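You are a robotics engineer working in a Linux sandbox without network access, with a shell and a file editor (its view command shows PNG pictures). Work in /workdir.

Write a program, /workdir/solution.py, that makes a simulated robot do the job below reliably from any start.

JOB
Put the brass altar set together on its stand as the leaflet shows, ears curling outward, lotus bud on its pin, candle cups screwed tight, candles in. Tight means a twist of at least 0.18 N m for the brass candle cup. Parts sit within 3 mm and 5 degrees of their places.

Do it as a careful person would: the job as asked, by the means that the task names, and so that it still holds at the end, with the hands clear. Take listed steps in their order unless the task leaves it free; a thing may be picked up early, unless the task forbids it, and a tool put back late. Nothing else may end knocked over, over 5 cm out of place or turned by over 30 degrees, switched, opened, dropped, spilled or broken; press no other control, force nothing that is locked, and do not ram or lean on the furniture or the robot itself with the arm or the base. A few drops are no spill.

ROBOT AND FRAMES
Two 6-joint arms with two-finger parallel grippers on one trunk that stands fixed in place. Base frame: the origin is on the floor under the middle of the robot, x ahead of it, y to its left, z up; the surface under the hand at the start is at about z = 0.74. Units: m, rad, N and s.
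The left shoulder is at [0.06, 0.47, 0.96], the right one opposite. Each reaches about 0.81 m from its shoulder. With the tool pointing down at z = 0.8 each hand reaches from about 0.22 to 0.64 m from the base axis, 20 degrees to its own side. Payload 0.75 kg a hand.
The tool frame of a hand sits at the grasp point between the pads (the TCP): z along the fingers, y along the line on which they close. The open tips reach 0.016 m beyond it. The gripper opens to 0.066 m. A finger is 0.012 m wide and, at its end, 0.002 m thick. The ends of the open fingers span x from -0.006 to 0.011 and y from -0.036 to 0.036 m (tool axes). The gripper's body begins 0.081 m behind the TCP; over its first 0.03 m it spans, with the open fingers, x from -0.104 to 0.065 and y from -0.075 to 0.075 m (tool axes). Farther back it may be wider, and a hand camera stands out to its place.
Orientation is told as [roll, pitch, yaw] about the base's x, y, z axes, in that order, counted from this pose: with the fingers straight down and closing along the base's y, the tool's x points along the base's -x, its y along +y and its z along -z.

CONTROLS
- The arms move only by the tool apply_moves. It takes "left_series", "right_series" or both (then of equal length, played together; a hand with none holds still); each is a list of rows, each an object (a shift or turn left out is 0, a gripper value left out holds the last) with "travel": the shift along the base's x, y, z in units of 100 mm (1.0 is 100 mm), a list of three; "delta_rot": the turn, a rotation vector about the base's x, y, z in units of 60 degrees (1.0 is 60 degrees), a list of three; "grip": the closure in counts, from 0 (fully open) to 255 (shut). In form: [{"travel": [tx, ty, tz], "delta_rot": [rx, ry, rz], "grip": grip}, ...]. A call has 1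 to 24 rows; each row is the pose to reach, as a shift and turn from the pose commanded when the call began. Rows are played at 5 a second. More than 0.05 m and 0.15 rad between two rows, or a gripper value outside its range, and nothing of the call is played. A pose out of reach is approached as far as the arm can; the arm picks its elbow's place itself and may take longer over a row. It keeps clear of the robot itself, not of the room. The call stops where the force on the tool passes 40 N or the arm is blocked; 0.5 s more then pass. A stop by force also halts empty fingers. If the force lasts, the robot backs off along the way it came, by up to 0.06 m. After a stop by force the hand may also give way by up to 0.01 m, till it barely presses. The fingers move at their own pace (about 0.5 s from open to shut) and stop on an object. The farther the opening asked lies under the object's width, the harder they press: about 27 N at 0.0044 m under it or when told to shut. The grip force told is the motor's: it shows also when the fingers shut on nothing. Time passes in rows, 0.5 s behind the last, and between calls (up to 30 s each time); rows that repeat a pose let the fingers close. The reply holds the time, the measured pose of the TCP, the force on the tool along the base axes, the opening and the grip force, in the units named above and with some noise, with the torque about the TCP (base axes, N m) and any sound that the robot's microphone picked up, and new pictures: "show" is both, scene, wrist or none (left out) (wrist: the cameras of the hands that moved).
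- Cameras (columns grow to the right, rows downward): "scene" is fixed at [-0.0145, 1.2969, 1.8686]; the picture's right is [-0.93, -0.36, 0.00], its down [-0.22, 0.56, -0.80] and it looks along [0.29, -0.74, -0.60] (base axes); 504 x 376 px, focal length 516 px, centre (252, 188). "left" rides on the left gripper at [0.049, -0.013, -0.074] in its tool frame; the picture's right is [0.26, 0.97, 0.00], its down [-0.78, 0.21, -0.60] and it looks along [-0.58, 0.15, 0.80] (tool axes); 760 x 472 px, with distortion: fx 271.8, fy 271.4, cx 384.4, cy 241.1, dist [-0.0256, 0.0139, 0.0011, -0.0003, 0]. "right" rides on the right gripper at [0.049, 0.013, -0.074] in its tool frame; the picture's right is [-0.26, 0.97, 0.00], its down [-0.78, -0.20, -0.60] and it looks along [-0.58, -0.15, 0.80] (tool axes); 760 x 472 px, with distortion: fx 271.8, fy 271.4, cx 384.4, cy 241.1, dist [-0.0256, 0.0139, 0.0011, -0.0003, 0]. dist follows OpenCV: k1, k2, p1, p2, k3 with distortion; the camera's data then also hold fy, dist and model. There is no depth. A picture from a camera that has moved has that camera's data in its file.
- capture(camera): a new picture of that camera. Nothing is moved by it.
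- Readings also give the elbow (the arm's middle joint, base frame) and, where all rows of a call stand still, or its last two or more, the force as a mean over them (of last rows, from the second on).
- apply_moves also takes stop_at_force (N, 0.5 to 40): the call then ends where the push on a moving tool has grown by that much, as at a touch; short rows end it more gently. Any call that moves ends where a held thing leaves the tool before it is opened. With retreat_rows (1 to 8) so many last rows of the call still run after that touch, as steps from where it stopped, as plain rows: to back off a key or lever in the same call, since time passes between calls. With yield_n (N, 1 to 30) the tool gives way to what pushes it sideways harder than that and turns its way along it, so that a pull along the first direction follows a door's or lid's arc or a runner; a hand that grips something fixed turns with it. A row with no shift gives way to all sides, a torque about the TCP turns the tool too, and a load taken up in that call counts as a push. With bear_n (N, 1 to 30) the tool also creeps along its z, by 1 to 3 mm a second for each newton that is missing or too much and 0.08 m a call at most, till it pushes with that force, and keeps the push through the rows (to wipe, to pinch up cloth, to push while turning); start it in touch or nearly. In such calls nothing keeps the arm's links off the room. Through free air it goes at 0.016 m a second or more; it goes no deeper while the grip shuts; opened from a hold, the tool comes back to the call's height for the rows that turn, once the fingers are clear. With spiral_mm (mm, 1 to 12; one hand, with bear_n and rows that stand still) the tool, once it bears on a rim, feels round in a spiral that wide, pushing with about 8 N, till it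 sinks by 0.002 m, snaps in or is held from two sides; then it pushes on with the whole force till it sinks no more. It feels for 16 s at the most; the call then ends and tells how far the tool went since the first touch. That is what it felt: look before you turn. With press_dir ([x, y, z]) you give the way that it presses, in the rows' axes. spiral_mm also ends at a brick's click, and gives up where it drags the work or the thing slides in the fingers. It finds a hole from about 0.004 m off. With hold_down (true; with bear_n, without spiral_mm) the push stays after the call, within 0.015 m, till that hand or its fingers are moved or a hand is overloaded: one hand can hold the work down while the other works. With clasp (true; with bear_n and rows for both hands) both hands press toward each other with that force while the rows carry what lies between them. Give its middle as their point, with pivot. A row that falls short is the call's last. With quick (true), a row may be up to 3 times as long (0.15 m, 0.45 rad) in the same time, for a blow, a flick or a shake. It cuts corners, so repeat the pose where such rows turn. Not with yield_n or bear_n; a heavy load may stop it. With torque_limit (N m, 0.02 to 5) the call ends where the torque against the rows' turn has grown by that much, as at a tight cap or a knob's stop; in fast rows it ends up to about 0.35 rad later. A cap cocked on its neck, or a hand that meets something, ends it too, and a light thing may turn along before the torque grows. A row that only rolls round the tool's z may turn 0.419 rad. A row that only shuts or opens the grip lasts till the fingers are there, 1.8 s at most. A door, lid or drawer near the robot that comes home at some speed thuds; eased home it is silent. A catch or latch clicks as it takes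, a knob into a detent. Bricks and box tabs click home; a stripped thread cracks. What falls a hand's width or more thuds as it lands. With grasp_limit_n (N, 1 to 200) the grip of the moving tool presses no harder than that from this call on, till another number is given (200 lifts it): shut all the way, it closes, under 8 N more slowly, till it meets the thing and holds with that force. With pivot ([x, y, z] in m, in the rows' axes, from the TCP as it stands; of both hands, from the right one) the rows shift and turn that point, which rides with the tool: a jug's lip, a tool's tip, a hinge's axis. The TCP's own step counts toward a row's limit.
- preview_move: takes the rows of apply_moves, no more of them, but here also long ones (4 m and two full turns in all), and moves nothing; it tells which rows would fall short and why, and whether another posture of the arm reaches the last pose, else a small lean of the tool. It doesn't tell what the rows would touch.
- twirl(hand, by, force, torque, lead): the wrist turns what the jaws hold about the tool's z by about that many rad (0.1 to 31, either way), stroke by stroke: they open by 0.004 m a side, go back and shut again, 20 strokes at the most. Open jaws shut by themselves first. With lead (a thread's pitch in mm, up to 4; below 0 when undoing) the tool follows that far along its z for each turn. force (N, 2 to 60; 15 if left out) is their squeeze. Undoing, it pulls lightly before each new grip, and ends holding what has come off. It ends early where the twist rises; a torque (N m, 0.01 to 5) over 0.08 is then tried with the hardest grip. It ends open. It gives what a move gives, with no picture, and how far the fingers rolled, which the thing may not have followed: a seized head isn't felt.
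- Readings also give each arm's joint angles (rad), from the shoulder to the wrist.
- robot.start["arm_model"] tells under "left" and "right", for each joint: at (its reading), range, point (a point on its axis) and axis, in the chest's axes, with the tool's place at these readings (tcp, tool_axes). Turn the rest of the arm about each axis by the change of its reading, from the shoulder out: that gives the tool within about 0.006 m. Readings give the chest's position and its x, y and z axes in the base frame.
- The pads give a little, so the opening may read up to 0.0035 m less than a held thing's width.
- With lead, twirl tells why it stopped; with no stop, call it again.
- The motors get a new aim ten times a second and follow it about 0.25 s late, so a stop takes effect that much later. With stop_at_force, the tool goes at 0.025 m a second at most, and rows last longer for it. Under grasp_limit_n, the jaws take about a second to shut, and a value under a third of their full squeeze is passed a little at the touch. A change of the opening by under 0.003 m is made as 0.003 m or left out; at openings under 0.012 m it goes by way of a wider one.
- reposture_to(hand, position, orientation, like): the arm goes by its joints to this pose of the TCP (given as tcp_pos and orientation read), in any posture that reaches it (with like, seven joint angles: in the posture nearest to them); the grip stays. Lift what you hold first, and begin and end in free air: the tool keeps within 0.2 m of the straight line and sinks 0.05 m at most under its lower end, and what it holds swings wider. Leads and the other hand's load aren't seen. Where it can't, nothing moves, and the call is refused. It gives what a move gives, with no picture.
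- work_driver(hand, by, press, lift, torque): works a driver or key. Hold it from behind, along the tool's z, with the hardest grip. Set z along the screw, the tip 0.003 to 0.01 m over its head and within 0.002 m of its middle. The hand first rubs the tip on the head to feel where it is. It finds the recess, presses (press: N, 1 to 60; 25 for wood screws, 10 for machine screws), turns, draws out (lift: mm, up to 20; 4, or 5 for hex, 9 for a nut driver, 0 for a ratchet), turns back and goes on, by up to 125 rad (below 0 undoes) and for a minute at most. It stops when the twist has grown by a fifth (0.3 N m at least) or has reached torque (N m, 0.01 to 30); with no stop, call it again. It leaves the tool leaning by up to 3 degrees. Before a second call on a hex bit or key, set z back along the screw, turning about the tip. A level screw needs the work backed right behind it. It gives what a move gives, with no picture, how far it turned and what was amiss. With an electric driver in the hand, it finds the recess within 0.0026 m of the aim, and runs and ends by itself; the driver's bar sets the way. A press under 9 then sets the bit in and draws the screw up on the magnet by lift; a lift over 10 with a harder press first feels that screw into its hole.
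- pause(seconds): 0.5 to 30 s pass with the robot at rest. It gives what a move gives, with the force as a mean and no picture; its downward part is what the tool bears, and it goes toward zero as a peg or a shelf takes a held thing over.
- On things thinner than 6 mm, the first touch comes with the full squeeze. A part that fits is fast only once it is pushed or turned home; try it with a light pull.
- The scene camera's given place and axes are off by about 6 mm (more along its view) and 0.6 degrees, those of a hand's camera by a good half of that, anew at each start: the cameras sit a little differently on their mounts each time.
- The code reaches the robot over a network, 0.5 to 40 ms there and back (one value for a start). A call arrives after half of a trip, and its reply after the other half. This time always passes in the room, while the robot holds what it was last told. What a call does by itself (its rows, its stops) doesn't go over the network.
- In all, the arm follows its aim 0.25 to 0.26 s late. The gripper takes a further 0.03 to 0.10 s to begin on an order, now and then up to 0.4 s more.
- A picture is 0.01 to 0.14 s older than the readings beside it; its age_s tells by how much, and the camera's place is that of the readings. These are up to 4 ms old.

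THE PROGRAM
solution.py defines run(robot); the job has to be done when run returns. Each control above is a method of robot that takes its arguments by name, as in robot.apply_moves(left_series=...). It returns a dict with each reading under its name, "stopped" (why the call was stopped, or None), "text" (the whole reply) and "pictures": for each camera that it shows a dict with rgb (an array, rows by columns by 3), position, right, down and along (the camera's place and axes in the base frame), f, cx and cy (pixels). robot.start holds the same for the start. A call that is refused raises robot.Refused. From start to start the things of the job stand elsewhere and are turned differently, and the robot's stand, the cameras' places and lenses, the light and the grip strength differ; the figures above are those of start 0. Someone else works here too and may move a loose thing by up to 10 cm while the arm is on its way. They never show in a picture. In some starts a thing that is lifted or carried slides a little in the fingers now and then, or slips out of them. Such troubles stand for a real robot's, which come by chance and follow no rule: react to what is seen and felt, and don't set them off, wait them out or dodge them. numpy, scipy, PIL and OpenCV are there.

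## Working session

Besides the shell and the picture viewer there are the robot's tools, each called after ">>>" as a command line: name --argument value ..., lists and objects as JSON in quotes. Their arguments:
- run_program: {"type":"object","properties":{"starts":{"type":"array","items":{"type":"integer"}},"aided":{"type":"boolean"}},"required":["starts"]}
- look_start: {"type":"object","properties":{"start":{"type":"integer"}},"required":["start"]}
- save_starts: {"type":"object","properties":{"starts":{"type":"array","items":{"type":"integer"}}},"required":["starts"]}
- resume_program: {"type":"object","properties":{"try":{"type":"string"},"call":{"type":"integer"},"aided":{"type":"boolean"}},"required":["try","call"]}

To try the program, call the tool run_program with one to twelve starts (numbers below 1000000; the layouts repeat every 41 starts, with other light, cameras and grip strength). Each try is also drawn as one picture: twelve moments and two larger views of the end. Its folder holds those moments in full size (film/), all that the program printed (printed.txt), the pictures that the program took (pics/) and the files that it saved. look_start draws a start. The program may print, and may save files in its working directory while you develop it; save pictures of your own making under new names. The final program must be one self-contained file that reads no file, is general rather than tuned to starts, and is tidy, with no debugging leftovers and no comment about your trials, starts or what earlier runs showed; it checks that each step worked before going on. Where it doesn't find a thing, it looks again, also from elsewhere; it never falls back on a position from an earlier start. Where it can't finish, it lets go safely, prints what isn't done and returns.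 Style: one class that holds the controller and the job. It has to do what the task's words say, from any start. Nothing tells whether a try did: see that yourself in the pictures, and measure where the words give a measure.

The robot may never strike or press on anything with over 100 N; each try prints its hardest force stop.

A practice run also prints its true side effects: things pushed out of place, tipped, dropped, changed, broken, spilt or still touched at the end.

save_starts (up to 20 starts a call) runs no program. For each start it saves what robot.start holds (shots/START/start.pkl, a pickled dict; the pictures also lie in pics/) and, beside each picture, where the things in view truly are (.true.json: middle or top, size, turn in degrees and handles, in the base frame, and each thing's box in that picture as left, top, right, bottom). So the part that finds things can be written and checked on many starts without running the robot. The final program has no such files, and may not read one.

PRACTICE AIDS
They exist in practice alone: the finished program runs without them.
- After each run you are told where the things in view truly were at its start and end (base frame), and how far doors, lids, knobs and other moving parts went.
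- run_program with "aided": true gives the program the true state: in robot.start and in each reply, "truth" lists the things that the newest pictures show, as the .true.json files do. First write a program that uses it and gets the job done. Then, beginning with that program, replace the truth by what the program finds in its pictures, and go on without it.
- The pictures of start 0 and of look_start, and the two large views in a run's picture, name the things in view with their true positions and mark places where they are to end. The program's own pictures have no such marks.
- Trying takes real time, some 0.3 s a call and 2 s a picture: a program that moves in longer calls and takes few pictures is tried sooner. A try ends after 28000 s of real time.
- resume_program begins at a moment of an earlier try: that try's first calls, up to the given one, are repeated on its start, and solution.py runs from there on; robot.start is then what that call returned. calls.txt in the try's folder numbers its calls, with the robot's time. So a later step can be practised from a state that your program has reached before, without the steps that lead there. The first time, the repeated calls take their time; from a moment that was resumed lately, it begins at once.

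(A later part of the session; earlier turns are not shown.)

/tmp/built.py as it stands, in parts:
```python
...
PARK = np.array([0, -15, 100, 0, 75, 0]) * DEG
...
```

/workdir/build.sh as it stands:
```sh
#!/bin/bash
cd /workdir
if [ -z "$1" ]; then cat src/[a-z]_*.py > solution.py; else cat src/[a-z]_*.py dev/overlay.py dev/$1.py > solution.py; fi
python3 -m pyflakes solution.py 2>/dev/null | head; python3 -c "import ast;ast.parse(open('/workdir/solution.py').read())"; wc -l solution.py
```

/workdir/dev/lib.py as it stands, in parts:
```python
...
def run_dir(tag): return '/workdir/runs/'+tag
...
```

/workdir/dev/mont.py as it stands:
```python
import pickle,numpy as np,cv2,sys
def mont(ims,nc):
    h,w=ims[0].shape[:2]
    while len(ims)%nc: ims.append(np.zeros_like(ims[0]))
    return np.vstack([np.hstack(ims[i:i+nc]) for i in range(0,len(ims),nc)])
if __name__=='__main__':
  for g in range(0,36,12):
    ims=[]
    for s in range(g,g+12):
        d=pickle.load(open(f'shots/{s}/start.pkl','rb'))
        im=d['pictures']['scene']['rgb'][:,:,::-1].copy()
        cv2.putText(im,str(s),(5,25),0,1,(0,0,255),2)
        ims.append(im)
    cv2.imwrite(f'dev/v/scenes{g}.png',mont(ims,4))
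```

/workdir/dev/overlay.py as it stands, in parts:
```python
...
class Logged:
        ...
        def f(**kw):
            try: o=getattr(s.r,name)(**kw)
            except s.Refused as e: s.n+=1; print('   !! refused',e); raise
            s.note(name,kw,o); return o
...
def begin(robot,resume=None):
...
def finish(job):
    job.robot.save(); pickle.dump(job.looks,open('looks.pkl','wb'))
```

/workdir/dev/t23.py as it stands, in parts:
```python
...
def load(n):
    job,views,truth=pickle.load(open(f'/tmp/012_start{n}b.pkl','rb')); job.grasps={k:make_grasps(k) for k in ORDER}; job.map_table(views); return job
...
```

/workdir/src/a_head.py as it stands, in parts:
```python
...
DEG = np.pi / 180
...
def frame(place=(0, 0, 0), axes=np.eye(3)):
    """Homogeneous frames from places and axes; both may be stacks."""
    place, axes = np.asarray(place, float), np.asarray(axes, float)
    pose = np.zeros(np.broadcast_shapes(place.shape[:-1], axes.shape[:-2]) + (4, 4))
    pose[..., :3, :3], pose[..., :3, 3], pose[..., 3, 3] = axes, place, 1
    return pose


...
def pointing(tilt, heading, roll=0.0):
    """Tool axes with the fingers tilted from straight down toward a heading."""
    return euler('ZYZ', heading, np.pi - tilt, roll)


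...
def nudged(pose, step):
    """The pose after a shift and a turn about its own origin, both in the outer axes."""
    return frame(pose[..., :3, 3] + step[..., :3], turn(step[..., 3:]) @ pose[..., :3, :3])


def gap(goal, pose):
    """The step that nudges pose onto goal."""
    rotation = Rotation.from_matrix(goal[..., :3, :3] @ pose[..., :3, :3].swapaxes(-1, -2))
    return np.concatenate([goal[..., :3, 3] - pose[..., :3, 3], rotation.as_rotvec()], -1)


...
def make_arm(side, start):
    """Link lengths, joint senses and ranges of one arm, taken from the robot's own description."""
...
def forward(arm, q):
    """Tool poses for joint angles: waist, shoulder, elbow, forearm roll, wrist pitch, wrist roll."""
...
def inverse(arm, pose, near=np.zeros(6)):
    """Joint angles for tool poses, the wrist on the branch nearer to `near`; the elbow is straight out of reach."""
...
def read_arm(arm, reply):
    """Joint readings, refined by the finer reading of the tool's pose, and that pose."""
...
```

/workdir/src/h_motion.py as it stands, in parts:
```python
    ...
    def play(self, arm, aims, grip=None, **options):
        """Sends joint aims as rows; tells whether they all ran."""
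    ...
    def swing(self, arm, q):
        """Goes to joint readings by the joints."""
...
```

```bash
cd /workdir/dev; python3 -c "import matplotlib; print(matplotlib.__version__)"; cat > t25.py <<'E'
from lib import *
def series(tag):
    L=pickle.load(open(run_dir(tag)+'/log.pkl','rb')); st=L[0][2]
    arms={h:make_arm(h,st) for h in('left','right')}; cmd={}; R={h:[] for h in arms}
    for n,kw,o in L:
        h=kw.get('hand') or next((k[:-7] for k in kw if k.endswith('_series')),None)
        if not h: continue
        A=arms[h]; q,T=read_arm(A,o)
        if n=='reposture_to': cmd[h]=frame(kw['position'],Rotation.from_euler('xyz',kw['orientation']).as_matrix()@pointing(0,0))
        elif n=='apply_moves' and h in cmd:
            r=kw[h+'_series'][-1]; cmd[h]=nudged(cmd[h],np.r_[np.array(r['travel'])/10,np.array(r['delta_rot'])*60*DEG])
        if h in cmd: R[h].append(Record(n=o['n'],swing=n!='apply_moves',rows=len(kw.get(h+'_series',[])),q=q,aim=inverse(A,cmd[h],q),held=o[h+'_finger_force']>5,F=o[h+'_contact_force'],M=o[h+'_torque'],t=o['t']))
    return arms,R
if __name__=='__main__':
    arms,R=series(sys.argv[1]); h=sys.argv[2]; a,b=int(sys.argv[3]),int(sys.argv[4])
    for p,r in zip(R[h],R[h][1:]):
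        if a<=r.n<=b: print(r.n,'S' if r.swing else r.rows,'H' if r.held else ' ',' | '.join('%6.2f %6.2f %5.2f'%(x,y,z) for x,y,z in np.degrees([r.aim-p.aim,r.q-p.q,r.aim-r.q]).T[:5]))
E
python3 t25.py 014_start1 right 426 486
```

```text
426 S H  -0.35  -0.48 -0.07 |  -0.09   0.13 -0.62 |  -0.16  -0.48 -0.88 |   0.18   0.68  0.46 |   0.41   0.91 -0.09
427 1 H   0.00  -0.02 -0.05 |   0.00  -0.01 -0.62 |   0.00  -0.00 -0.87 |   0.00   0.00  0.45 |   0.00   0.02 -0.11
428 2 H   0.25   0.02  0.18 |   0.44   0.62 -0.80 |   3.23   1.73  0.63 |   3.14   2.32  1.27 |  -2.43  -1.86 -0.68
429 1 H   0.00   0.01  0.17 |   0.00  -0.01 -0.79 |   0.00   0.07  0.56 |   0.00   0.09  1.18 |   0.00  -0.05 -0.64
430 1 H   0.15   0.10  0.23 |  -1.60  -0.24 -2.15 |   1.68   2.09  0.14 |   3.25   3.79  0.65 |  -1.17  -1.48 -0.32
431 1 H   0.05   0.18  0.11 |   1.58  -0.04 -0.54 |  -1.60  -0.35 -1.11 |  -0.77  -0.64  0.51 |   0.82   0.53 -0.03
432 1 H  -0.20   0.02 -0.11 |   0.13   0.16 -0.57 |  -0.07  -0.45 -0.73 |   0.60  -0.05  1.16 |  -0.61  -0.15 -0.50
433 1 H  -0.03  -0.01 -0.13 |   0.22   0.11 -0.46 |   1.66   1.11 -0.18 |   0.76   1.68  0.24 |  -0.22  -0.67 -0.05
434 1 H   0.01  -0.00 -0.11 |   0.23   0.23 -0.46 |  -1.10  -0.02 -1.26 |  -0.02  -0.04  0.26 |   0.28  -0.03  0.26
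435 1 H   0.00  -0.00 -0.11 |   0.23   0.21 -0.43 |   0.15  -0.17 -0.94 |   0.99   0.26  0.99 |  -0.18   0.05  0.03
436 1 H   0.00  -0.01 -0.10 |   0.65   0.34 -0.12 |   1.62   0.98 -0.31 |   1.30   2.03  0.25 |  -0.92  -0.86 -0.03
437 1 H   0.01  -0.01 -0.08 |   0.68   0.74 -0.18 |  -0.95   0.07 -1.32 |   1.30   1.60 -0.05 |  -0.08  -0.09 -0.03
438 3 H  -0.00  -0.08  0.00 |  -4.02  -1.80 -2.41 |  -1.50  -1.16 -1.66 |  -5.52  -4.96 -0.62 |   1.93   1.77  0.13
439 1 H   0.00  -0.00  0.00 |   0.00   0.00 -2.41 |   0.00   0.00 -1.66 |   0.00  -0.11 -0.50 |   0.00   0.01  0.12
440 1 H  -0.06  -0.10  0.04 |   0.32   0.05 -2.14 |   1.91   0.23  0.02 |   2.86   1.82  0.54 |  -1.09  -0.34 -0.63
441 1 H   0.12   0.10  0.06 |   1.56   0.06 -0.65 |   0.23   1.18 -0.93 |   0.44   1.79 -0.81 |  -0.37  -1.08  0.08
442 1 H  -0.13  -0.04 -0.03 |   0.24  -0.05 -0.36 |  -1.18  -0.64 -1.47 |  -0.15  -0.70 -0.26 |   0.36   0.48 -0.04
443 1 H  -0.15  -0.04 -0.14 |  -2.29  -0.37 -2.28 |  -1.14  -1.10 -1.52 |  -2.23  -2.80  0.31 |   0.91   0.68  0.19
444 1 H   0.00  -0.04 -0.10 |   0.00  -0.04 -2.25 |   0.00  -0.06 -1.46 |   0.00  -0.19  0.50 |   0.00   0.08  0.12
445 1 H   0.28   0.11  0.07 |   2.05   0.65 -0.85 |   1.63  -0.06  0.24 |   1.40   1.44  0.45 |  -1.07  -1.00  0.04
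446 1 H  -0.17   0.01 -0.11 |  -1.69   0.04 -2.58 |   0.25   0.02  0.46 |  -0.66  -1.34  1.13 |   0.85   0.99 -0.09
447 1 H  -0.02  -0.00 -0.13 |  -0.15   0.02 -2.75 |   0.20   0.09  0.57 |   0.83   0.71  1.26 |  -0.70  -0.27 -0.53
448 1 H  -0.00   0.04 -0.17 |   0.96   0.06 -1.85 |   0.29   1.11 -0.24 |   0.58   1.51  0.32 |  -0.35  -0.53 -0.35
449 1 H  -0.04   0.05 -0.26 |   1.03  -0.03 -0.79 |  -1.37  -0.46 -1.15 |   0.29  -0.30  0.91 |  -0.12  -0.02 -0.45
450 1 H   0.00  -0.04 -0.22 |   0.24   0.10 -0.66 |   1.21   0.29 -0.24 |   0.71   1.41  0.21 |  -0.22  -0.19 -0.48
451 2 H   0.44  -0.01  0.23 |  -3.32  -1.35 -2.63 |  -0.89   0.05 -1.18 |  -2.19  -1.64 -0.34 |   0.85   0.64 -0.26
452 1 H   0.00  -0.00  0.23 |   0.00   0.01 -2.64 |   0.00  -0.07 -1.11 |   0.00  -0.13 -0.21 |   0.00   0.02 -0.28
453 1 H  -0.02   0.02  0.19 |   1.90   0.11 -0.84 |   2.85   2.04 -0.30 |   3.44   3.45 -0.22 |  -1.42  -1.42 -0.28
454 1 H  -0.05  -0.00  0.14 |   0.11  -0.06 -0.67 |  -1.94  -0.34 -1.90 |  -0.74  -1.09  0.13 |   0.51  -0.09  0.32
455 1 H   0.00  -0.00  0.15 |   0.15  -0.01 -0.52 |  -0.28  -0.76 -1.42 |   0.41   0.70 -0.16 |   0.28   0.46  0.14
456 1 H   0.01   0.00  0.15 |   0.38   0.30 -0.44 |   1.89   0.91 -0.44 |   0.29   0.53 -0.40 |  -0.60  -0.40 -0.07
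457 1 H  -0.01  -0.00  0.15 |   0.24   0.43 -0.63 |  -1.35  -0.50 -1.29 |   0.53   0.35 -0.23 |   0.00   0.00 -0.07
458 1 H   0.00   0.10  0.05 |   0.25   0.08 -0.46 |   1.62   0.51 -0.18 |   0.53   0.21  0.08 |  -0.31  -0.51  0.14
459 1 H  -0.16  -0.04 -0.07 |   0.68   0.40 -0.18 |   0.32   0.44 -0.30 |   1.40   1.86 -0.37 |  -0.26  -0.35  0.23
460 3 H   0.04  -0.12  0.09 |  -3.10  -0.70 -2.59 |  -3.51  -2.60 -1.21 |  -4.66  -4.78 -0.25 |   1.61   1.94 -0.10
461 1 H   0.00   0.00  0.08 |   0.00  -0.01 -2.58 |   0.00   0.01 -1.22 |   0.00  -0.00 -0.25 |   0.00  -0.02 -0.08
462 1 H   0.38  -0.00  0.47 |   2.02   0.06 -0.62 |   1.48   0.16  0.10 |  -1.51  -1.80  0.04 |  -0.92  -0.34 -0.65
463 1 H   0.18   0.24  0.41 |   0.08   0.19 -0.74 |  -1.06  -0.15 -0.81 |   0.21  -0.09  0.34 |  -0.22  -0.50 -0.37
464 1 H  -0.08   0.01  0.32 |  -1.86   0.07 -2.67 |   1.05  -0.11  0.34 |   0.25  -0.31  0.90 |   0.57   0.56 -0.36
465 1 H  -0.02   0.03  0.27 |   1.86   0.05 -0.85 |   0.32   0.71 -0.05 |   0.89   1.49  0.30 |  -0.72  -0.69 -0.39
466 1 H  -0.07  -0.02  0.21 |   0.35   0.39 -0.90 |  -1.34  -0.54 -0.84 |   0.52  -0.24  1.06 |  -0.01   0.27 -0.66
467 1 H   0.04   0.06  0.19 |   0.24   0.16 -0.82 |   1.64   0.55  0.24 |   0.52   1.07  0.51 |  -0.34  -0.67 -0.33
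468 1 H  -0.14   0.00  0.05 |   0.66   0.53 -0.69 |   0.35   0.47  0.13 |   1.38   1.73  0.15 |  -0.43  -0.35 -0.40
469 1 H  -0.01  -0.05  0.09 |   0.69   0.52 -0.53 |   0.30  -0.05  0.47 |   1.38   0.67  0.86 |  -0.40  -0.09 -0.71
470 4 H  -0.29  -0.03 -0.17 |  -4.86  -2.71 -2.68 |  -1.97  -0.53 -0.97 |  -4.93  -4.14  0.08 |   1.96   1.00  0.26
471 1 H   0.00  -0.00 -0.17 |   0.00  -0.01 -2.67 |   0.00   0.01 -0.98 |   0.00  -0.07  0.15 |   0.00   0.01  0.25
472 2 H  -0.48  -0.63 -0.02 |   2.37   0.07 -0.37 |   3.22   2.71 -0.46 |   7.08   7.19  0.04 |  -0.02   0.30 -0.07
473 1 H   0.38   0.02  0.35 |   0.31   0.31 -0.37 |  -1.93  -0.98 -1.42 |  -0.51  -0.69  0.22 |  -0.45  -0.05 -0.46
474 1 H  -0.05   0.10  0.20 |   0.10   0.15 -0.42 |   1.41   0.32 -0.34 |   0.41   0.64 -0.01 |  -0.11  -0.40 -0.18
475 1 H  -0.27   0.02 -0.09 |   0.23   0.27 -0.46 |  -1.11  -0.30 -1.15 |   0.27   0.04  0.23 |   0.37  -0.07  0.26
476 1 H  -0.05   0.06 -0.20 |   0.25   0.12 -0.33 |   1.23   0.01  0.07 |   0.53   0.36  0.40 |  -0.15   0.08  0.03
477 1 H   0.25   0.04  0.01 |  -0.89  -0.12 -1.11 |  -3.52  -2.03 -1.42 |  -3.30  -2.62 -0.28 |   0.77   0.71  0.09
478 1 H   0.00  -0.01  0.02 |   0.00  -0.01 -1.10 |   0.00  -0.14 -1.28 |   0.00  -0.19 -0.09 |   0.00   0.09 -0.00
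479 1 H  -0.25  -0.01 -0.22 |   1.25   0.12  0.03 |   2.37   2.18 -1.09 |   3.77   4.09 -0.41 |  -0.77  -0.85  0.08
480 1 H  -0.09  -0.12 -0.19 |   0.32   0.59 -0.24 |  -1.68  -1.58 -1.18 |  -0.26  -1.61  0.94 |   0.52   0.45  0.15
481 1 H   0.08  -0.03 -0.07 |  -2.05   0.02 -2.31 |   1.46  -0.02  0.30 |   0.63   0.59  0.98 |  -0.35   0.04 -0.24
482 1 H   0.10   0.01  0.02 |   2.01   0.10 -0.40 |   0.67   2.05 -1.08 |   0.99   2.91 -0.93 |  -0.25  -0.46 -0.03
483 1 H  -0.04  -0.03  0.01 |   0.37   0.25 -0.28 |  -0.96  -0.44 -1.60 |   0.36  -0.30 -0.27 |   0.10   0.11 -0.04
484 1 H   0.09  -0.00  0.11 |   0.26   0.34 -0.36 |   0.12  -0.24 -1.24 |   0.53   0.02  0.24 |  -0.33   0.07 -0.44
485 1 H   0.01   0.01  0.11 |   0.70   0.48 -0.14 |   1.02   0.30 -0.52 |   1.58   1.79  0.03 |  -0.28  -0.15 -0.57
486 1 H  -0.02  -0.01  0.10 |   0.73   1.19 -0.60 |  -0.34   0.13 -0.99 |   1.39   1.00  0.42 |  -0.25  -0.31 -0.51Traceback (most recent call last):
  File "<string>", line 1, in <module>
    import matplotlib; print(matplotlib.__version__)
    ^^^^^^^^^^^^^^^^^
ModuleNotFoundError: No module named 'matplotlib'
```

```bash
cd /workdir/dev; cat > t26.py <<'E'
from t25 import *
arms,R=series(sys.argv[1])
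for h,A in arms.items():
    X=[];Y=[]
    for r in R[h][12:]:
        J=gap(forward(A,r.q+1e-5*np.eye(6)),forward(A,r.q)).T/1e-5
        Y.append(J.T@np.r_[r.F,r.M]); X.append(np.r_[np.degrees(r.aim-r.q),1])
    X,Y=np.array(X),np.array(Y); B=np.linalg.lstsq(X,Y,rcond=None)[0]; print(h); print(B.T); print('res',(Y-X@B).std(0),'tot',Y.std(0))
    # elbow lag when moved
    for j in (0,1,2,3,4):
      for sg in(1,-1):
        S=[(p,r) for p,r in zip(R[h][11:],R[h][12:]) if sg*(r.q-p.q)[j]>.25*DEG and not r.swing]
        y=np.degrees([(r.aim-r.q)[j] for p,r in S]); 
        X=np.array([np.r_[np.degrees(np.delete(r.aim-p.aim,j))[:3]/r.rows,np.degrees(r.aim-p.aim)[j]/r.rows,r.held,1] for p,r in S])
        b=np.linalg.lstsq(X,y,rcond=None)[0]; print(j,sg,len(S),'mean %.2f sd %.2f'%(y.mean(),y.std()),b,'%.2f'%(y-X@b).std())
for r in R['right']:
    if r.n in(430,480): print(np.degrees(r.q))
E
python3 t26.py 014_start1
```

```text
left
[[-0.16 -0.04  0.    0.03 -0.02  0.05 -0.04]
 [-0.38 -1.01 -0.95  0.6  -0.21  0.4  -0.98]
 [-0.63 -0.07 -1.76  0.84 -1.04  0.36 -0.7 ]
 [ 0.04  0.    0.11 -0.29  0.14 -0.2   0.05]
 [-0.11  0.21 -0.29 -0.11 -0.27 -0.09  0.04]
 [-0.02 -0.   -0.02 -0.04 -0.01 -0.04 -0.02]]
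res [0.34 0.81 0.72 0.13 0.51 0.03] tot [0.34 1.23 1.   0.15 0.55 0.03]
0 1 4 mean 0.09 sd 0.16 [ 0.03 -0.05 -0.02 -0.01 -0.02  0.01] 0.00
0 -1 7 mean -0.13 sd 0.13 [ 1.31  1.51  4.7  -6.45  4.46 -2.67] 0.01
1 1 59 mean -0.53 sd 0.19 [ 0.26 -0.11  0.04  0.02 -0.26 -0.31] 0.13
1 -1 23 mean -2.34 sd 0.26 [ 0.35 -0.02  0.07 -0.04 -0.31 -2.12] 0.21
2 1 69 mean -0.14 sd 0.31 [-0.23 -0.12 -0.08 -0.02  0.09 -0.17] 0.29
2 -1 25 mean -0.77 sd 0.29 [ 0.02 -0.08  0.06 -0.18 -0.14 -0.82] 0.23
3 1 38 mean 0.05 sd 0.40 [ 0.55  0.18  0.03 -0.14  0.26 -0.1 ] 0.38
3 -1 19 mean 0.01 sd 0.54 [ 0.33 -0.16 -0.33  0.2   0.08  0.15] 0.35
4 1 31 mean -0.05 sd 0.26 [ 0.03  0.09  0.13  0.05 -0.12  0.05] 0.22
4 -1 80 mean -0.40 sd 0.29 [ 0.12  0.09  0.22  0.26 -0.22 -0.15] 0.27
right
[[-0.3   0.06 -0.17  0.16  0.08  0.14  0.01]
 [ 0.39 -1.06 -0.77 -0.72 -0.   -0.66 -1.14]
 [-0.25 -0.11 -1.64 -0.43 -0.77 -0.66 -0.78]
 [-0.07  0.01  0.04 -0.16  0.05 -0.13  0.02]
 [-0.21  0.18 -0.56  0.01 -0.52 -0.08 -0.11]
 [-0.01  0.    0.   -0.03 -0.01 -0.02 -0.  ]]
res [0.39 0.8  0.7  0.16 0.49 0.03] tot [0.41 1.24 1.06 0.17 0.58 0.03]
0 1 8 mean 0.13 sd 0.09 [ 0.51  0.43 -0.15 -0.97 -0.93  1.05] 0.05
0 -1 12 mean -0.17 sd 0.18 [-0.15 -0.19  0.18  0.16 -0.11  0.01] 0.10
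1 1 92 mean -0.37 sd 0.21 [ 0.05  0.03 -0.03 -0.04 -0.14 -0.23] 0.20
1 -1 30 mean -2.17 sd 0.34 [ 0.55 -0.04  0.1  -0.11 -0.1  -2.3 ] 0.28
2 1 69 mean -0.10 sd 0.33 [ 0.12 -0.1  -0.1   0.03 -0.17  0.06] 0.27
2 -1 44 mean -0.94 sd 0.48 [-0.07  0.06  0.08  0.11 -0.3  -0.65] 0.41
3 1 64 mean 0.11 sd 0.48 [ 0.28 -0.06  0.12  0.04  0.03 -0.02] 0.45
3 -1 71 mean -0.25 sd 0.54 [ 0.05 -0.12 -0.11  0.32 -0.09  0.18] 0.41
4 1 43 mean -0.01 sd 0.30 [-0.    0.    0.03  0.22 -0.09 -0.11] 0.28
4 -1 95 mean -0.37 sd 0.24 [-0.2   0.07  0.13  0.14 -0.22 -0.19] 0.22
[ 46.17  48.01  59.83  60.12  31.52 -79.52]
[ 45.94  48.42  60.85  68.23  30.59 -87.05]
```

```bash
cd /workdir/dev; cat > t27.py <<'E'
from t25 import *
arms,R=series(sys.argv[1])
def jac(A,q): return gap(forward(A,q+1e-5*np.eye(6)),forward(A,q)).T/1e-5
for h,A in arms.items():
    for r in R[h]: r.J=jac(A,r.q)
def score(f):
    out=[]
    for h,A in arms.items():
        true=f(A,R[h]); o=[]
        for j in (1,2,3,4,5):
            S=[(np.sign((r.q-p.q)[j]),r.held,np.degrees(t[j]-r.q[j]),1) for p,r,t in zip(R[h][11:],R[h][12:],true[12:]) if abs(r.q-p.q)[j]>.2*DEG and not r.swing]
            S=np.array(S,float); X=S[:,[0,1,3]]; b=np.linalg.lstsq(X,S[:,2],rcond=None)[0]; o.append(((S[:,2]-X@b).std(),b[0]))
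        out.append(o)
    out=np.array(out); return 'sd %s %s drag %s mean %.3f'%(out[0,:,0],out[1,:,0],out[:,:,1].mean(0),out[...,0].mean())
print('none',score(lambda A,S:[r.aim for r in S]))
for w in (.1,.3,1):
  W=np.diag([1,1,1,w,w,w])**2
  for lam in (.01,.02,.04):
    print('A',w,lam,score(lambda A,S:[r.q+np.linalg.solve(r.J.T@W@r.J+lam**2*np.eye(6),r.J.T@W@r.J@(r.aim-r.q)) for r in S]))
def B(A,S,w,lam,tp,tr,n=30):
    W=np.diag([1,1,1,w,w,w])**2; out=[]; a=S[0].aim; prev=a
    for r in S:
        if r.swing: a=r.aim
        else:
          for s in np.arange(1,2*r.rows+1)/(2*r.rows):
            g=prev+(r.aim-prev)*s
            for i in range(n):
                e=r.J@(g-a)
                if norm(e[:3])<tp and norm(e[3:])<tr: break
                a=a+np.linalg.solve(r.J.T@W@r.J+lam**2*np.eye(6),r.J.T@W@e)
        prev=r.aim; out.append(a)
    return out
for w in(.3,1):
  for lam in(.05,.1):
    for tp,tr in((.0005,.005),(.001,.01),(.002,.02)): print('B',w,lam,tp,score(lambda A,S:B(A,S,w,lam,tp,tr)))
E
python3 t27.py 014_start1
```

```text
none sd [0.19 0.3  0.43 0.28 0.44] [0.24 0.36 0.51 0.26 0.48] drag [ 0.92  0.39  0.08  0.16 -0.02] mean 0.351
A 0.1 0.01 sd [0.18 0.29 0.35 0.27 0.36] [0.24 0.35 0.44 0.25 0.41] drag [ 0.92  0.39  0.08  0.16 -0.02] mean 0.314
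A 0.1 0.02 sd [0.17 0.25 0.24 0.23 0.25] [0.23 0.31 0.33 0.22 0.3 ] drag [ 0.91  0.38  0.07  0.15 -0.03] mean 0.255
A 0.1 0.04 sd [0.15 0.2  0.16 0.17 0.15] [0.22 0.26 0.21 0.19 0.16] drag [ 0.89  0.36  0.06  0.11 -0.03] mean 0.187
A 0.3 0.01 sd [0.18 0.3  0.42 0.28 0.43] [0.24 0.36 0.5  0.26 0.47] drag [ 0.92  0.39  0.08  0.16 -0.02] mean 0.344
A 0.3 0.02 sd [0.18 0.29 0.38 0.27 0.39] [0.23 0.34 0.47 0.25 0.44] drag [ 0.91  0.39  0.08  0.16 -0.02] mean 0.324
A 0.3 0.04 sd [0.17 0.25 0.29 0.25 0.3 ] [0.22 0.3  0.38 0.23 0.34] drag [ 0.9   0.38  0.07  0.15 -0.03] mean 0.274
A 1 0.01 sd [0.19 0.3  0.43 0.28 0.44] [0.24 0.36 0.51 0.26 0.48] drag [ 0.92  0.39  0.08  0.16 -0.02] mean 0.348
A 1 0.02 sd [0.18 0.29 0.42 0.28 0.43] [0.24 0.35 0.49 0.25 0.46] drag [ 0.91  0.39  0.08  0.16 -0.02] mean 0.339
A 1 0.04 sd [0.17 0.26 0.37 0.27 0.38] [0.23 0.31 0.45 0.25 0.42] drag [ 0.9   0.38  0.08  0.16 -0.02] mean 0.310
B 0.3 0.05 0.0005 sd [0.18 0.31 0.45 0.29 0.49] [0.25 0.38 0.48 0.27 0.47] drag [ 0.91  0.31 -0.12  0.11 -0.21] mean 0.356
B 0.3 0.05 0.001 sd [0.19 0.33 0.59 0.29 0.64] [0.26 0.4  0.46 0.27 0.47] drag [ 0.9   0.28 -0.21  0.1  -0.29] mean 0.389
B 0.3 0.05 0.002 sd [0.18 0.33 0.62 0.3  0.67] [0.26 0.43 0.51 0.29 0.51] drag [ 0.89  0.25 -0.28  0.07 -0.35] mean 0.411
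B 0.3 0.1 0.0005 sd [0.18 0.32 0.48 0.28 0.53] [0.25 0.39 0.45 0.26 0.45] drag [ 0.92  0.26 -0.2   0.07 -0.29] mean 0.361
B 0.3 0.1 0.001 sd [0.2  0.36 0.65 0.31 0.75] [0.28 0.44 0.5  0.28 0.52] drag [ 0.9   0.16 -0.43 -0.01 -0.5 ] mean 0.428
B 0.3 0.1 0.002 sd [0.22 0.44 1.1  0.35 1.22] [0.31 0.54 0.76 0.31 0.79] drag [ 0.87  0.08 -0.74 -0.06 -0.78] mean 0.605
B 1 0.05 0.0005 sd [0.18 0.3  0.44 0.29 0.45] [0.24 0.37 0.5  0.26 0.47] drag [ 0.91  0.34  0.02  0.14 -0.08] mean 0.350
B 1 0.05 0.001 sd [0.19 0.31 0.45 0.29 0.47] [0.25 0.38 0.47 0.27 0.46] drag [ 0.9   0.32 -0.02  0.13 -0.12] mean 0.354
B 1 0.05 0.002 sd [0.18 0.32 0.47 0.3  0.49] [0.26 0.41 0.49 0.28 0.47] drag [ 0.89  0.28 -0.05  0.11 -0.15] mean 0.364
B 1 0.1 0.0005 sd [0.18 0.31 0.43 0.28 0.45] [0.25 0.38 0.48 0.26 0.47] drag [ 0.91  0.31 -0.    0.13 -0.11] mean 0.350
B 1 0.1 0.001 sd [0.2  0.32 0.44 0.29 0.47] [0.27 0.4  0.46 0.27 0.46] drag [ 0.89  0.24 -0.08  0.09 -0.19] mean 0.357
B 1 0.1 0.002 sd [0.2  0.36 0.52 0.31 0.56] [0.3  0.48 0.48 0.28 0.49] drag [ 0.87  0.15 -0.2   0.04 -0.31] mean 0.398
```

```bash
cd /workdir/dev; sed -i '/^print(.none/,$d' t27.py; cat >> t27.py <<'E'
def force(f):
    out=[]
    for h,A in arms.items():
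        S=R[h][12:]; true=f(A,S); lag=np.degrees([t-r.q for t,r in zip(true,S)]); held=np.array([r.held for r in S])
        Y=np.array([r.J.T@np.r_[r.F,r.M] for r in S]); o=[]
        for j in range(6):
            X=np.c_[lag[:,j],np.ones(len(S))]; b=np.linalg.lstsq(X,Y[:,j],rcond=None)[0]; o.append((b[0],(Y[:,j]-X@b).std()/Y[:,j].std()))
        out.append(o)
    out=np.array(out).mean(0); return 'K %s rel %s'%(out[:,0],out[:,1])
def A_(w,lam,k=1):
    W=np.diag([1,1,1,w,w,w])**2
    def f(A,S):
        out=[]
        for r in S:
            M=np.linalg.solve(r.J.T@W@r.J+lam**2*np.eye(6),r.J.T@W@r.J); M=np.eye(6)-np.linalg.matrix_power(np.eye(6)-M,k); out.append(r.q+M@(r.aim-r.q))
        return out
    return f
print(force(lambda A,S:[r.aim for r in S]))
for w,lam,k in [(.1,.04,1),(.1,.06,1),(.1,.1,1),(.05,.04,1),(.2,.06,1),(.2,.1,1),(.3,.1,1),(.3,.15,1),(.5,.1,1),(.5,.2,1),(1,.1,1),(1,.2,1),(.1,.1,3),(.3,.2,3),(.3,.3,10),(.1,.2,10)]:
    print(w,lam,k,score(A_(w,lam,k)),force(A_(w,lam,k)))
E
python3 t27.py 014_start1
```

```text
K [-0.22 -1.   -1.37 -0.08 -0.09 -0.01] rel [0.99 0.74 0.76 0.98 1.   0.99]
0.1 0.04 1 sd [0.15 0.2  0.16 0.17 0.15] [0.22 0.26 0.21 0.19 0.16] drag [ 0.89  0.36  0.06  0.11 -0.03] mean 0.187 K [-0.19 -1.08 -1.73 -0.4  -0.94 -0.03] rel [1.   0.72 0.74 0.9  0.93 0.98]
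0.1 0.06 1 sd [0.15 0.18 0.13 0.15 0.11] [0.21 0.23 0.18 0.17 0.11] drag [ 0.87  0.33  0.05  0.09 -0.03] mean 0.162 K [-0.16 -1.12 -1.83 -0.53 -1.65 -0.05] rel [1.   0.71 0.74 0.88 0.83 0.98]
0.1 0.1 1 sd [0.14 0.16 0.11 0.14 0.07] [0.21 0.21 0.15 0.16 0.07] drag [ 0.82  0.3   0.04  0.05 -0.03] mean 0.143 K [-0.13 -1.2  -1.92 -0.7  -2.39 -0.09] rel [1.   0.7  0.77 0.85 0.68 0.97]
0.05 0.04 1 sd [0.15 0.18 0.12 0.15 0.09] [0.21 0.24 0.16 0.18 0.09] drag [ 0.88  0.33  0.05  0.07 -0.03] mean 0.157 K [-0.1  -1.11 -1.83 -0.63 -2.   -0.07] rel [1.   0.71 0.75 0.85 0.72 0.97]
0.2 0.06 1 sd [0.15 0.2  0.18 0.19 0.18] [0.21 0.25 0.25 0.2  0.2 ] drag [ 0.88  0.35  0.06  0.12 -0.03] mean 0.202 K [-0.22 -1.09 -1.74 -0.32 -0.63 -0.02] rel [1.   0.72 0.73 0.92 0.96 0.98]
0.2 0.1 1 sd [0.14 0.17 0.14 0.15 0.12] [0.2  0.22 0.19 0.17 0.13] drag [ 0.82  0.31  0.05  0.09 -0.03] mean 0.163 K [-0.21 -1.18 -1.89 -0.47 -1.34 -0.04] rel [1.   0.71 0.75 0.89 0.89 0.98]
0.3 0.1 1 sd [0.14 0.17 0.17 0.18 0.16] [0.2  0.22 0.23 0.19 0.17] drag [ 0.83  0.32  0.06  0.11 -0.04] mean 0.183 K [-0.23 -1.17 -1.87 -0.37 -0.79 -0.02] rel [1.   0.71 0.75 0.91 0.95 0.98]
0.3 0.15 1 sd [0.14 0.17 0.15 0.14 0.12] [0.21 0.21 0.2  0.15 0.12] drag [ 0.76  0.28  0.05  0.08 -0.04] mean 0.159 K [-0.24 -1.28 -1.92 -0.47 -1.33 -0.04] rel [1.   0.7  0.78 0.89 0.91 0.98]
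0.5 0.1 1 sd [0.14 0.18 0.21 0.2  0.2 ] [0.2  0.22 0.29 0.21 0.23] drag [ 0.83  0.33  0.06  0.13 -0.04] mean 0.209 K [-0.25 -1.16 -1.84 -0.28 -0.49 -0.02] rel [0.99 0.71 0.74 0.92 0.98 0.98]
0.5 0.2 1 sd [0.14 0.18 0.16 0.15 0.13] [0.21 0.21 0.22 0.16 0.13] drag [ 0.7   0.26  0.05  0.08 -0.04] mean 0.167 K [-0.28 -1.39 -1.86 -0.41 -0.96 -0.04] rel [0.99 0.7  0.81 0.89 0.95 0.98]
1 0.1 1 sd [0.15 0.18 0.25 0.22 0.24] [0.2  0.23 0.33 0.22 0.28] drag [ 0.83  0.33  0.06  0.14 -0.03] mean 0.230 K [-0.26 -1.15 -1.82 -0.22 -0.36 -0.01] rel [0.99 0.71 0.74 0.93 0.99 0.98]
1 0.2 1 sd [0.14 0.18 0.19 0.17 0.16] [0.2  0.21 0.26 0.18 0.17] drag [ 0.7   0.27  0.05  0.09 -0.04] mean 0.187 K [-0.29 -1.38 -1.85 -0.33 -0.6  -0.03] rel [0.99 0.7  0.8  0.9  0.98 0.98]
0.1 0.1 3 sd [0.15 0.19 0.14 0.16 0.13] [0.21 0.25 0.19 0.19 0.13] drag [ 0.9   0.35  0.06  0.1  -0.04] mean 0.175 K [-0.16 -1.08 -1.76 -0.47 -1.34 -0.04] rel [1.   0.72 0.74 0.89 0.86 0.98]
0.3 0.2 3 sd [0.14 0.18 0.17 0.18 0.16] [0.2  0.22 0.23 0.2  0.17] drag [ 0.87  0.33  0.06  0.12 -0.04] mean 0.186 K [-0.21 -1.12 -1.82 -0.37 -0.83 -0.03] rel [1.   0.71 0.75 0.9  0.94 0.98]
0.3 0.3 10 sd [0.15 0.2  0.19 0.21 0.19] [0.21 0.25 0.26 0.22 0.21] drag [ 0.9   0.36  0.06  0.14 -0.04] mean 0.208 K [-0.22 -1.07 -1.7  -0.31 -0.53 -0.02] rel [0.99 0.72 0.74 0.92 0.97 0.98]
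0.1 0.2 10 sd [0.15 0.19 0.14 0.16 0.13] [0.21 0.25 0.19 0.19 0.13] drag [ 0.9   0.35  0.06  0.1  -0.04] mean 0.173 K [-0.15 -1.08 -1.76 -0.47 -1.43 -0.04] rel [1.   0.71 0.74 0.88 0.84 0.98]
```

```bash
cd /workdir; cat > dev/e6.py <<'E'
def run(robot):
    job=begin(robot); job.verbose=False; np.set_printoptions(precision=2,floatmode='fixed',sign=' ')
    a=job.arms[1]; job.swing(job.arms[0],PARK)
    for q in ([30,35,60,60,31,-80],[30,20,90,0,40,0]):
        q=np.radians(q); job.swing(a,q); job.swing(a,q); base=a.aim.copy(); base[1]=q[1]-1.3*DEG; base[2]=q[2]-.4*DEG; job.play(a,[base]*4); q0=a.q
        for j,amp in((1,1.6),(2,1.2),(3,1.2),(4,1.2),(0,.6)):
            print('joint',j)
            for k in [1,2,3,4,3,2,1,0,-1,-2,-3,-4,-2,0]:
                aim=base.copy(); aim[j]+=k*amp/4*DEG; job.play(a,aim); r=job.reply
                print('%5.2f'%(k*amp/4),np.degrees(a.q-base),np.array(r['right_contact_force']),np.array(r['right_torque']))
    finish(job)
E
./build.sh e6
```

```text
1361 solution.py
```

>>> run_program --starts '[1]'

```text
start 1: the program ran to its end; ended at 119 s after 147 calls; force stops 0; side effects: none; picture: runs/015_start1/film.png
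truly, at the start (base frame, m): brass bell piece middle [0.553, 0.244, 0.755], turned -31.0 degrees; brass vase piece middle [0.395, -0.309, 0.763], turned -50.0 degrees; brass drip pan middle [0.462, 0.276, 0.747], turned 14.0 degrees; brass neck piece middle [0.588, -0.033, 0.752], turned -19.0 degrees; red altar candle middle [0.245, -0.249, 0.775], turned -84.0 degrees; brass censer ear middle [0.283, -0.175, 0.748], turned -76.0 degrees; brass bell piece middle [0.575, -0.406, 0.755], turned 80.0 degrees; brass vase piece middle [0.4, 0.201, 0.763], turned -72.0 degrees; brass drip pan middle [0.492, -0.437, 0.747], turned 70.0 degrees; brass neck piece middle [0.35, -0.133, 0.752], turned 5.0 degrees; red altar candle middle [0.249, -0.293, 0.775], turned -84.0 degrees; brass censer ear middle [0.262, -0.412, 0.774], turned -84.0 degrees; brass censer pot middle [0.295, 0.257, 0.777], turned -76.0 degrees; brass censer lid middle [0.342, -0.045, 0.765], turned 0.0 degrees; brass lotus bud middle [0.592, -0.153, 0.758], turned 1.0 degrees; brass candle cup middle [0.316, 0.063, 0.757], turned -166.0 degrees
truly, at the end (base frame, m): brass bell piece middle [0.553, 0.244, 0.755], turned -31.0 degrees; brass vase piece middle [0.395, -0.309, 0.763], turned -50.0 degrees; brass drip pan middle [0.462, 0.276, 0.747], turned 14.0 degrees; brass neck piece middle [0.588, -0.033, 0.752], turned -19.0 degrees; red altar candle middle [0.245, -0.249, 0.775], turned -84.0 degrees; brass censer ear middle [0.283, -0.175, 0.748], turned -76.0 degrees; brass bell piece middle [0.575, -0.406, 0.755], turned 80.0 degrees; brass vase piece middle [0.4, 0.201, 0.763], turned -72.0 degrees; brass drip pan middle [0.492, -0.437, 0.747], turned 70.0 degrees; brass neck piece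 middle [0.35, -0.133, 0.752], turned 5.0 degrees; red altar candle middle [0.249, -0.293, 0.775], turned -84.0 degrees; brass censer ear middle [0.262, -0.412, 0.774], turned -84.0 degrees; brass censer pot middle [0.295, 0.257, 0.777], turned -76.0 degrees; brass censer lid middle [0.342, -0.045, 0.765], turned 0.0 degrees; brass lotus bud middle [0.592, -0.153, 0.758], turned 1.0 degrees; brass candle cup middle [0.316, 0.063, 0.757], turned -166.0 degrees
 -0.12] [-0.20 -0.90  0.70] [-0.05 -0.02  0.01]
 0.00 [-0.06  0.60  0.13  0.03  0.22 -0.23] [ 1.40  0.60  1.50] [-0.04  0.03 -0.01]
joint 4
 0.30 [-0.06  0.60  0.14  0.07  0.22 -0.20] [ 2.00  1.90  0.50] [-0.07  0.06  0.01]
 0.60 [-0.05  0.57  0.13  0.27  0.52 -0.22] [-0.40 -0.70  0.90] [ 0.03 -0.11  0.00]
 0.90 [-0.04  0.60  0.10 -0.22  1.12 -0.12] [-0.40  0.20  0.50] [ 0.03 -0.07 -0.02]
 1.20 [-0.07  0.62  0.10 -0.01  1.13 -0.22] [ 0.40 -0.20  1.20] [ 0.07 -0.09  0.02]
 0.90 [-0.04  0.60  0.13 -0.17  1.20 -0.03] [-2.00  0.10  0.00] [ 0.07 -0.12 -0.02]
 0.60 [-0.03  0.61  0.14 -0.24  1.19  0.08] [-2.40 -1.30  1.20] [-0.04  0.09 -0.01]
 0.30 [-0.02  0.62  0.11 -0.28  0.90  0.16] [-1.00 -1.20  0.50] [-0.07  0.08  0.00]
 0.00 [-0.00  0.61  0.13 -0.27  0.50  0.16] [-0.80 -1.30  0.60] [-0.12  0.13  0.01]
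-0.30 [-0.03  0.59  0.13 -0.13 -0.03  0.14] [ 0.90  1.90  1.00] [-0.11  0.11 -0.02]
-0.60 [-0.03  0.58  0.14 -0.13 -0.06  0.14] [-0.70  0.30 -0.40] [-0.03 -0.09  0.02]
-0.90 [-0.04  0.58  0.14 -0.02 -0.48  0.16] [ 1.50  1.60  1.50] [-0.07  0.12  0.00]
-1.20 [-0.04  0.60  0.13 -0.01 -0.47  0.08] [-1.20 -0.30  0.40] [-0.03  0.00  0.00]
-0.60 [-0.03  0.61  0.36 -0.04 -0.73  0.15] [ 2.70  1.60  1.50] [-0.05  0.06 -0.02]
 0.00 [-0.00  0.60  0.42 -0.23  0.01  0.27] [-2.00 -0.20  0.10] [ 0.04 -0.14  0.00]
joint 0
 0.15 [-0.01  0.58  0.46  0.00  0.00 -0.20] [-1.00 -1.10 -0.40] [-0.02 -0.07  0.02]
 0.30 [ 0.21  0.61  0.42 -0.02  0.01 -0.01] [-0.60 -0.60  0.90] [ 0.05 -0.03 -0.04]
 0.45 [ 0.23  0.61  0.41 -0.02  0.01 -0.00] [-1.00 -1.30 -0.10] [ 0.01 -0.02  0.00]
 0.60 [ 0.44  0.62  0.45 -0.13 -0.02 -0.01] [-1.30 -1.30  0.70] [-0.06  0.02  0.01]
 0.45 [ 0.45  0.61  0.44 -0.14 -0.02 -0.06] [-0.70 -0.70  0.10] [-0.03 -0.04 -0.01]
 0.30 [ 0.44  0.62  0.42 -0.27  0.05  0.23] [ 1.90  0.20  1.30] [-0.07  0.14 -0.01]
 0.15 [ 0.39  0.60  0.47 -0.37  0.01  0.30] [ 0.80  0.20  0.70] [-0.06  0.12  0.02]
 0.00 [ 0.16  0.60  0.46 -0.25  0.02  0.01] [-0.50 -0.90  0.70] [-0.05 -0.01  0.04]
-0.15 [-0.11  0.58  0.44  0.11  0.12 -0.29] [-2.00 -0.60 -0.40] [ 0.08 -0.13 -0.02]
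-0.30 [-0.26  0.61  0.42  0.27  0.22 -0.34] [-1.60 -1.10  0.60] [ 0.04 -0.11  0.01]
-0.45 [-0.38  0.61  0.42  0.06  0.33 -0.02] [-3.10 -1.70 -0.40] [ 0.05 -0.06 -0.01]
-0.60 [-0.49  0.57  0.45  0.04  0.28 -0.06] [-5.20 -1.90 -1.10] [ 0.06 -0.10 -0.06]
-0.30 [-0.47  0.59  0.40 -0.13  0.34  0.30] [-2.60 -1.20 -1.00] [ 0.02 -0.03 -0.03]
 0.00 [-0.21  0.60  0.45 -0.13  0.34  0.19] [-3.70 -1.50 -0.50] [ 0.08 -0.10 -0.04]
```

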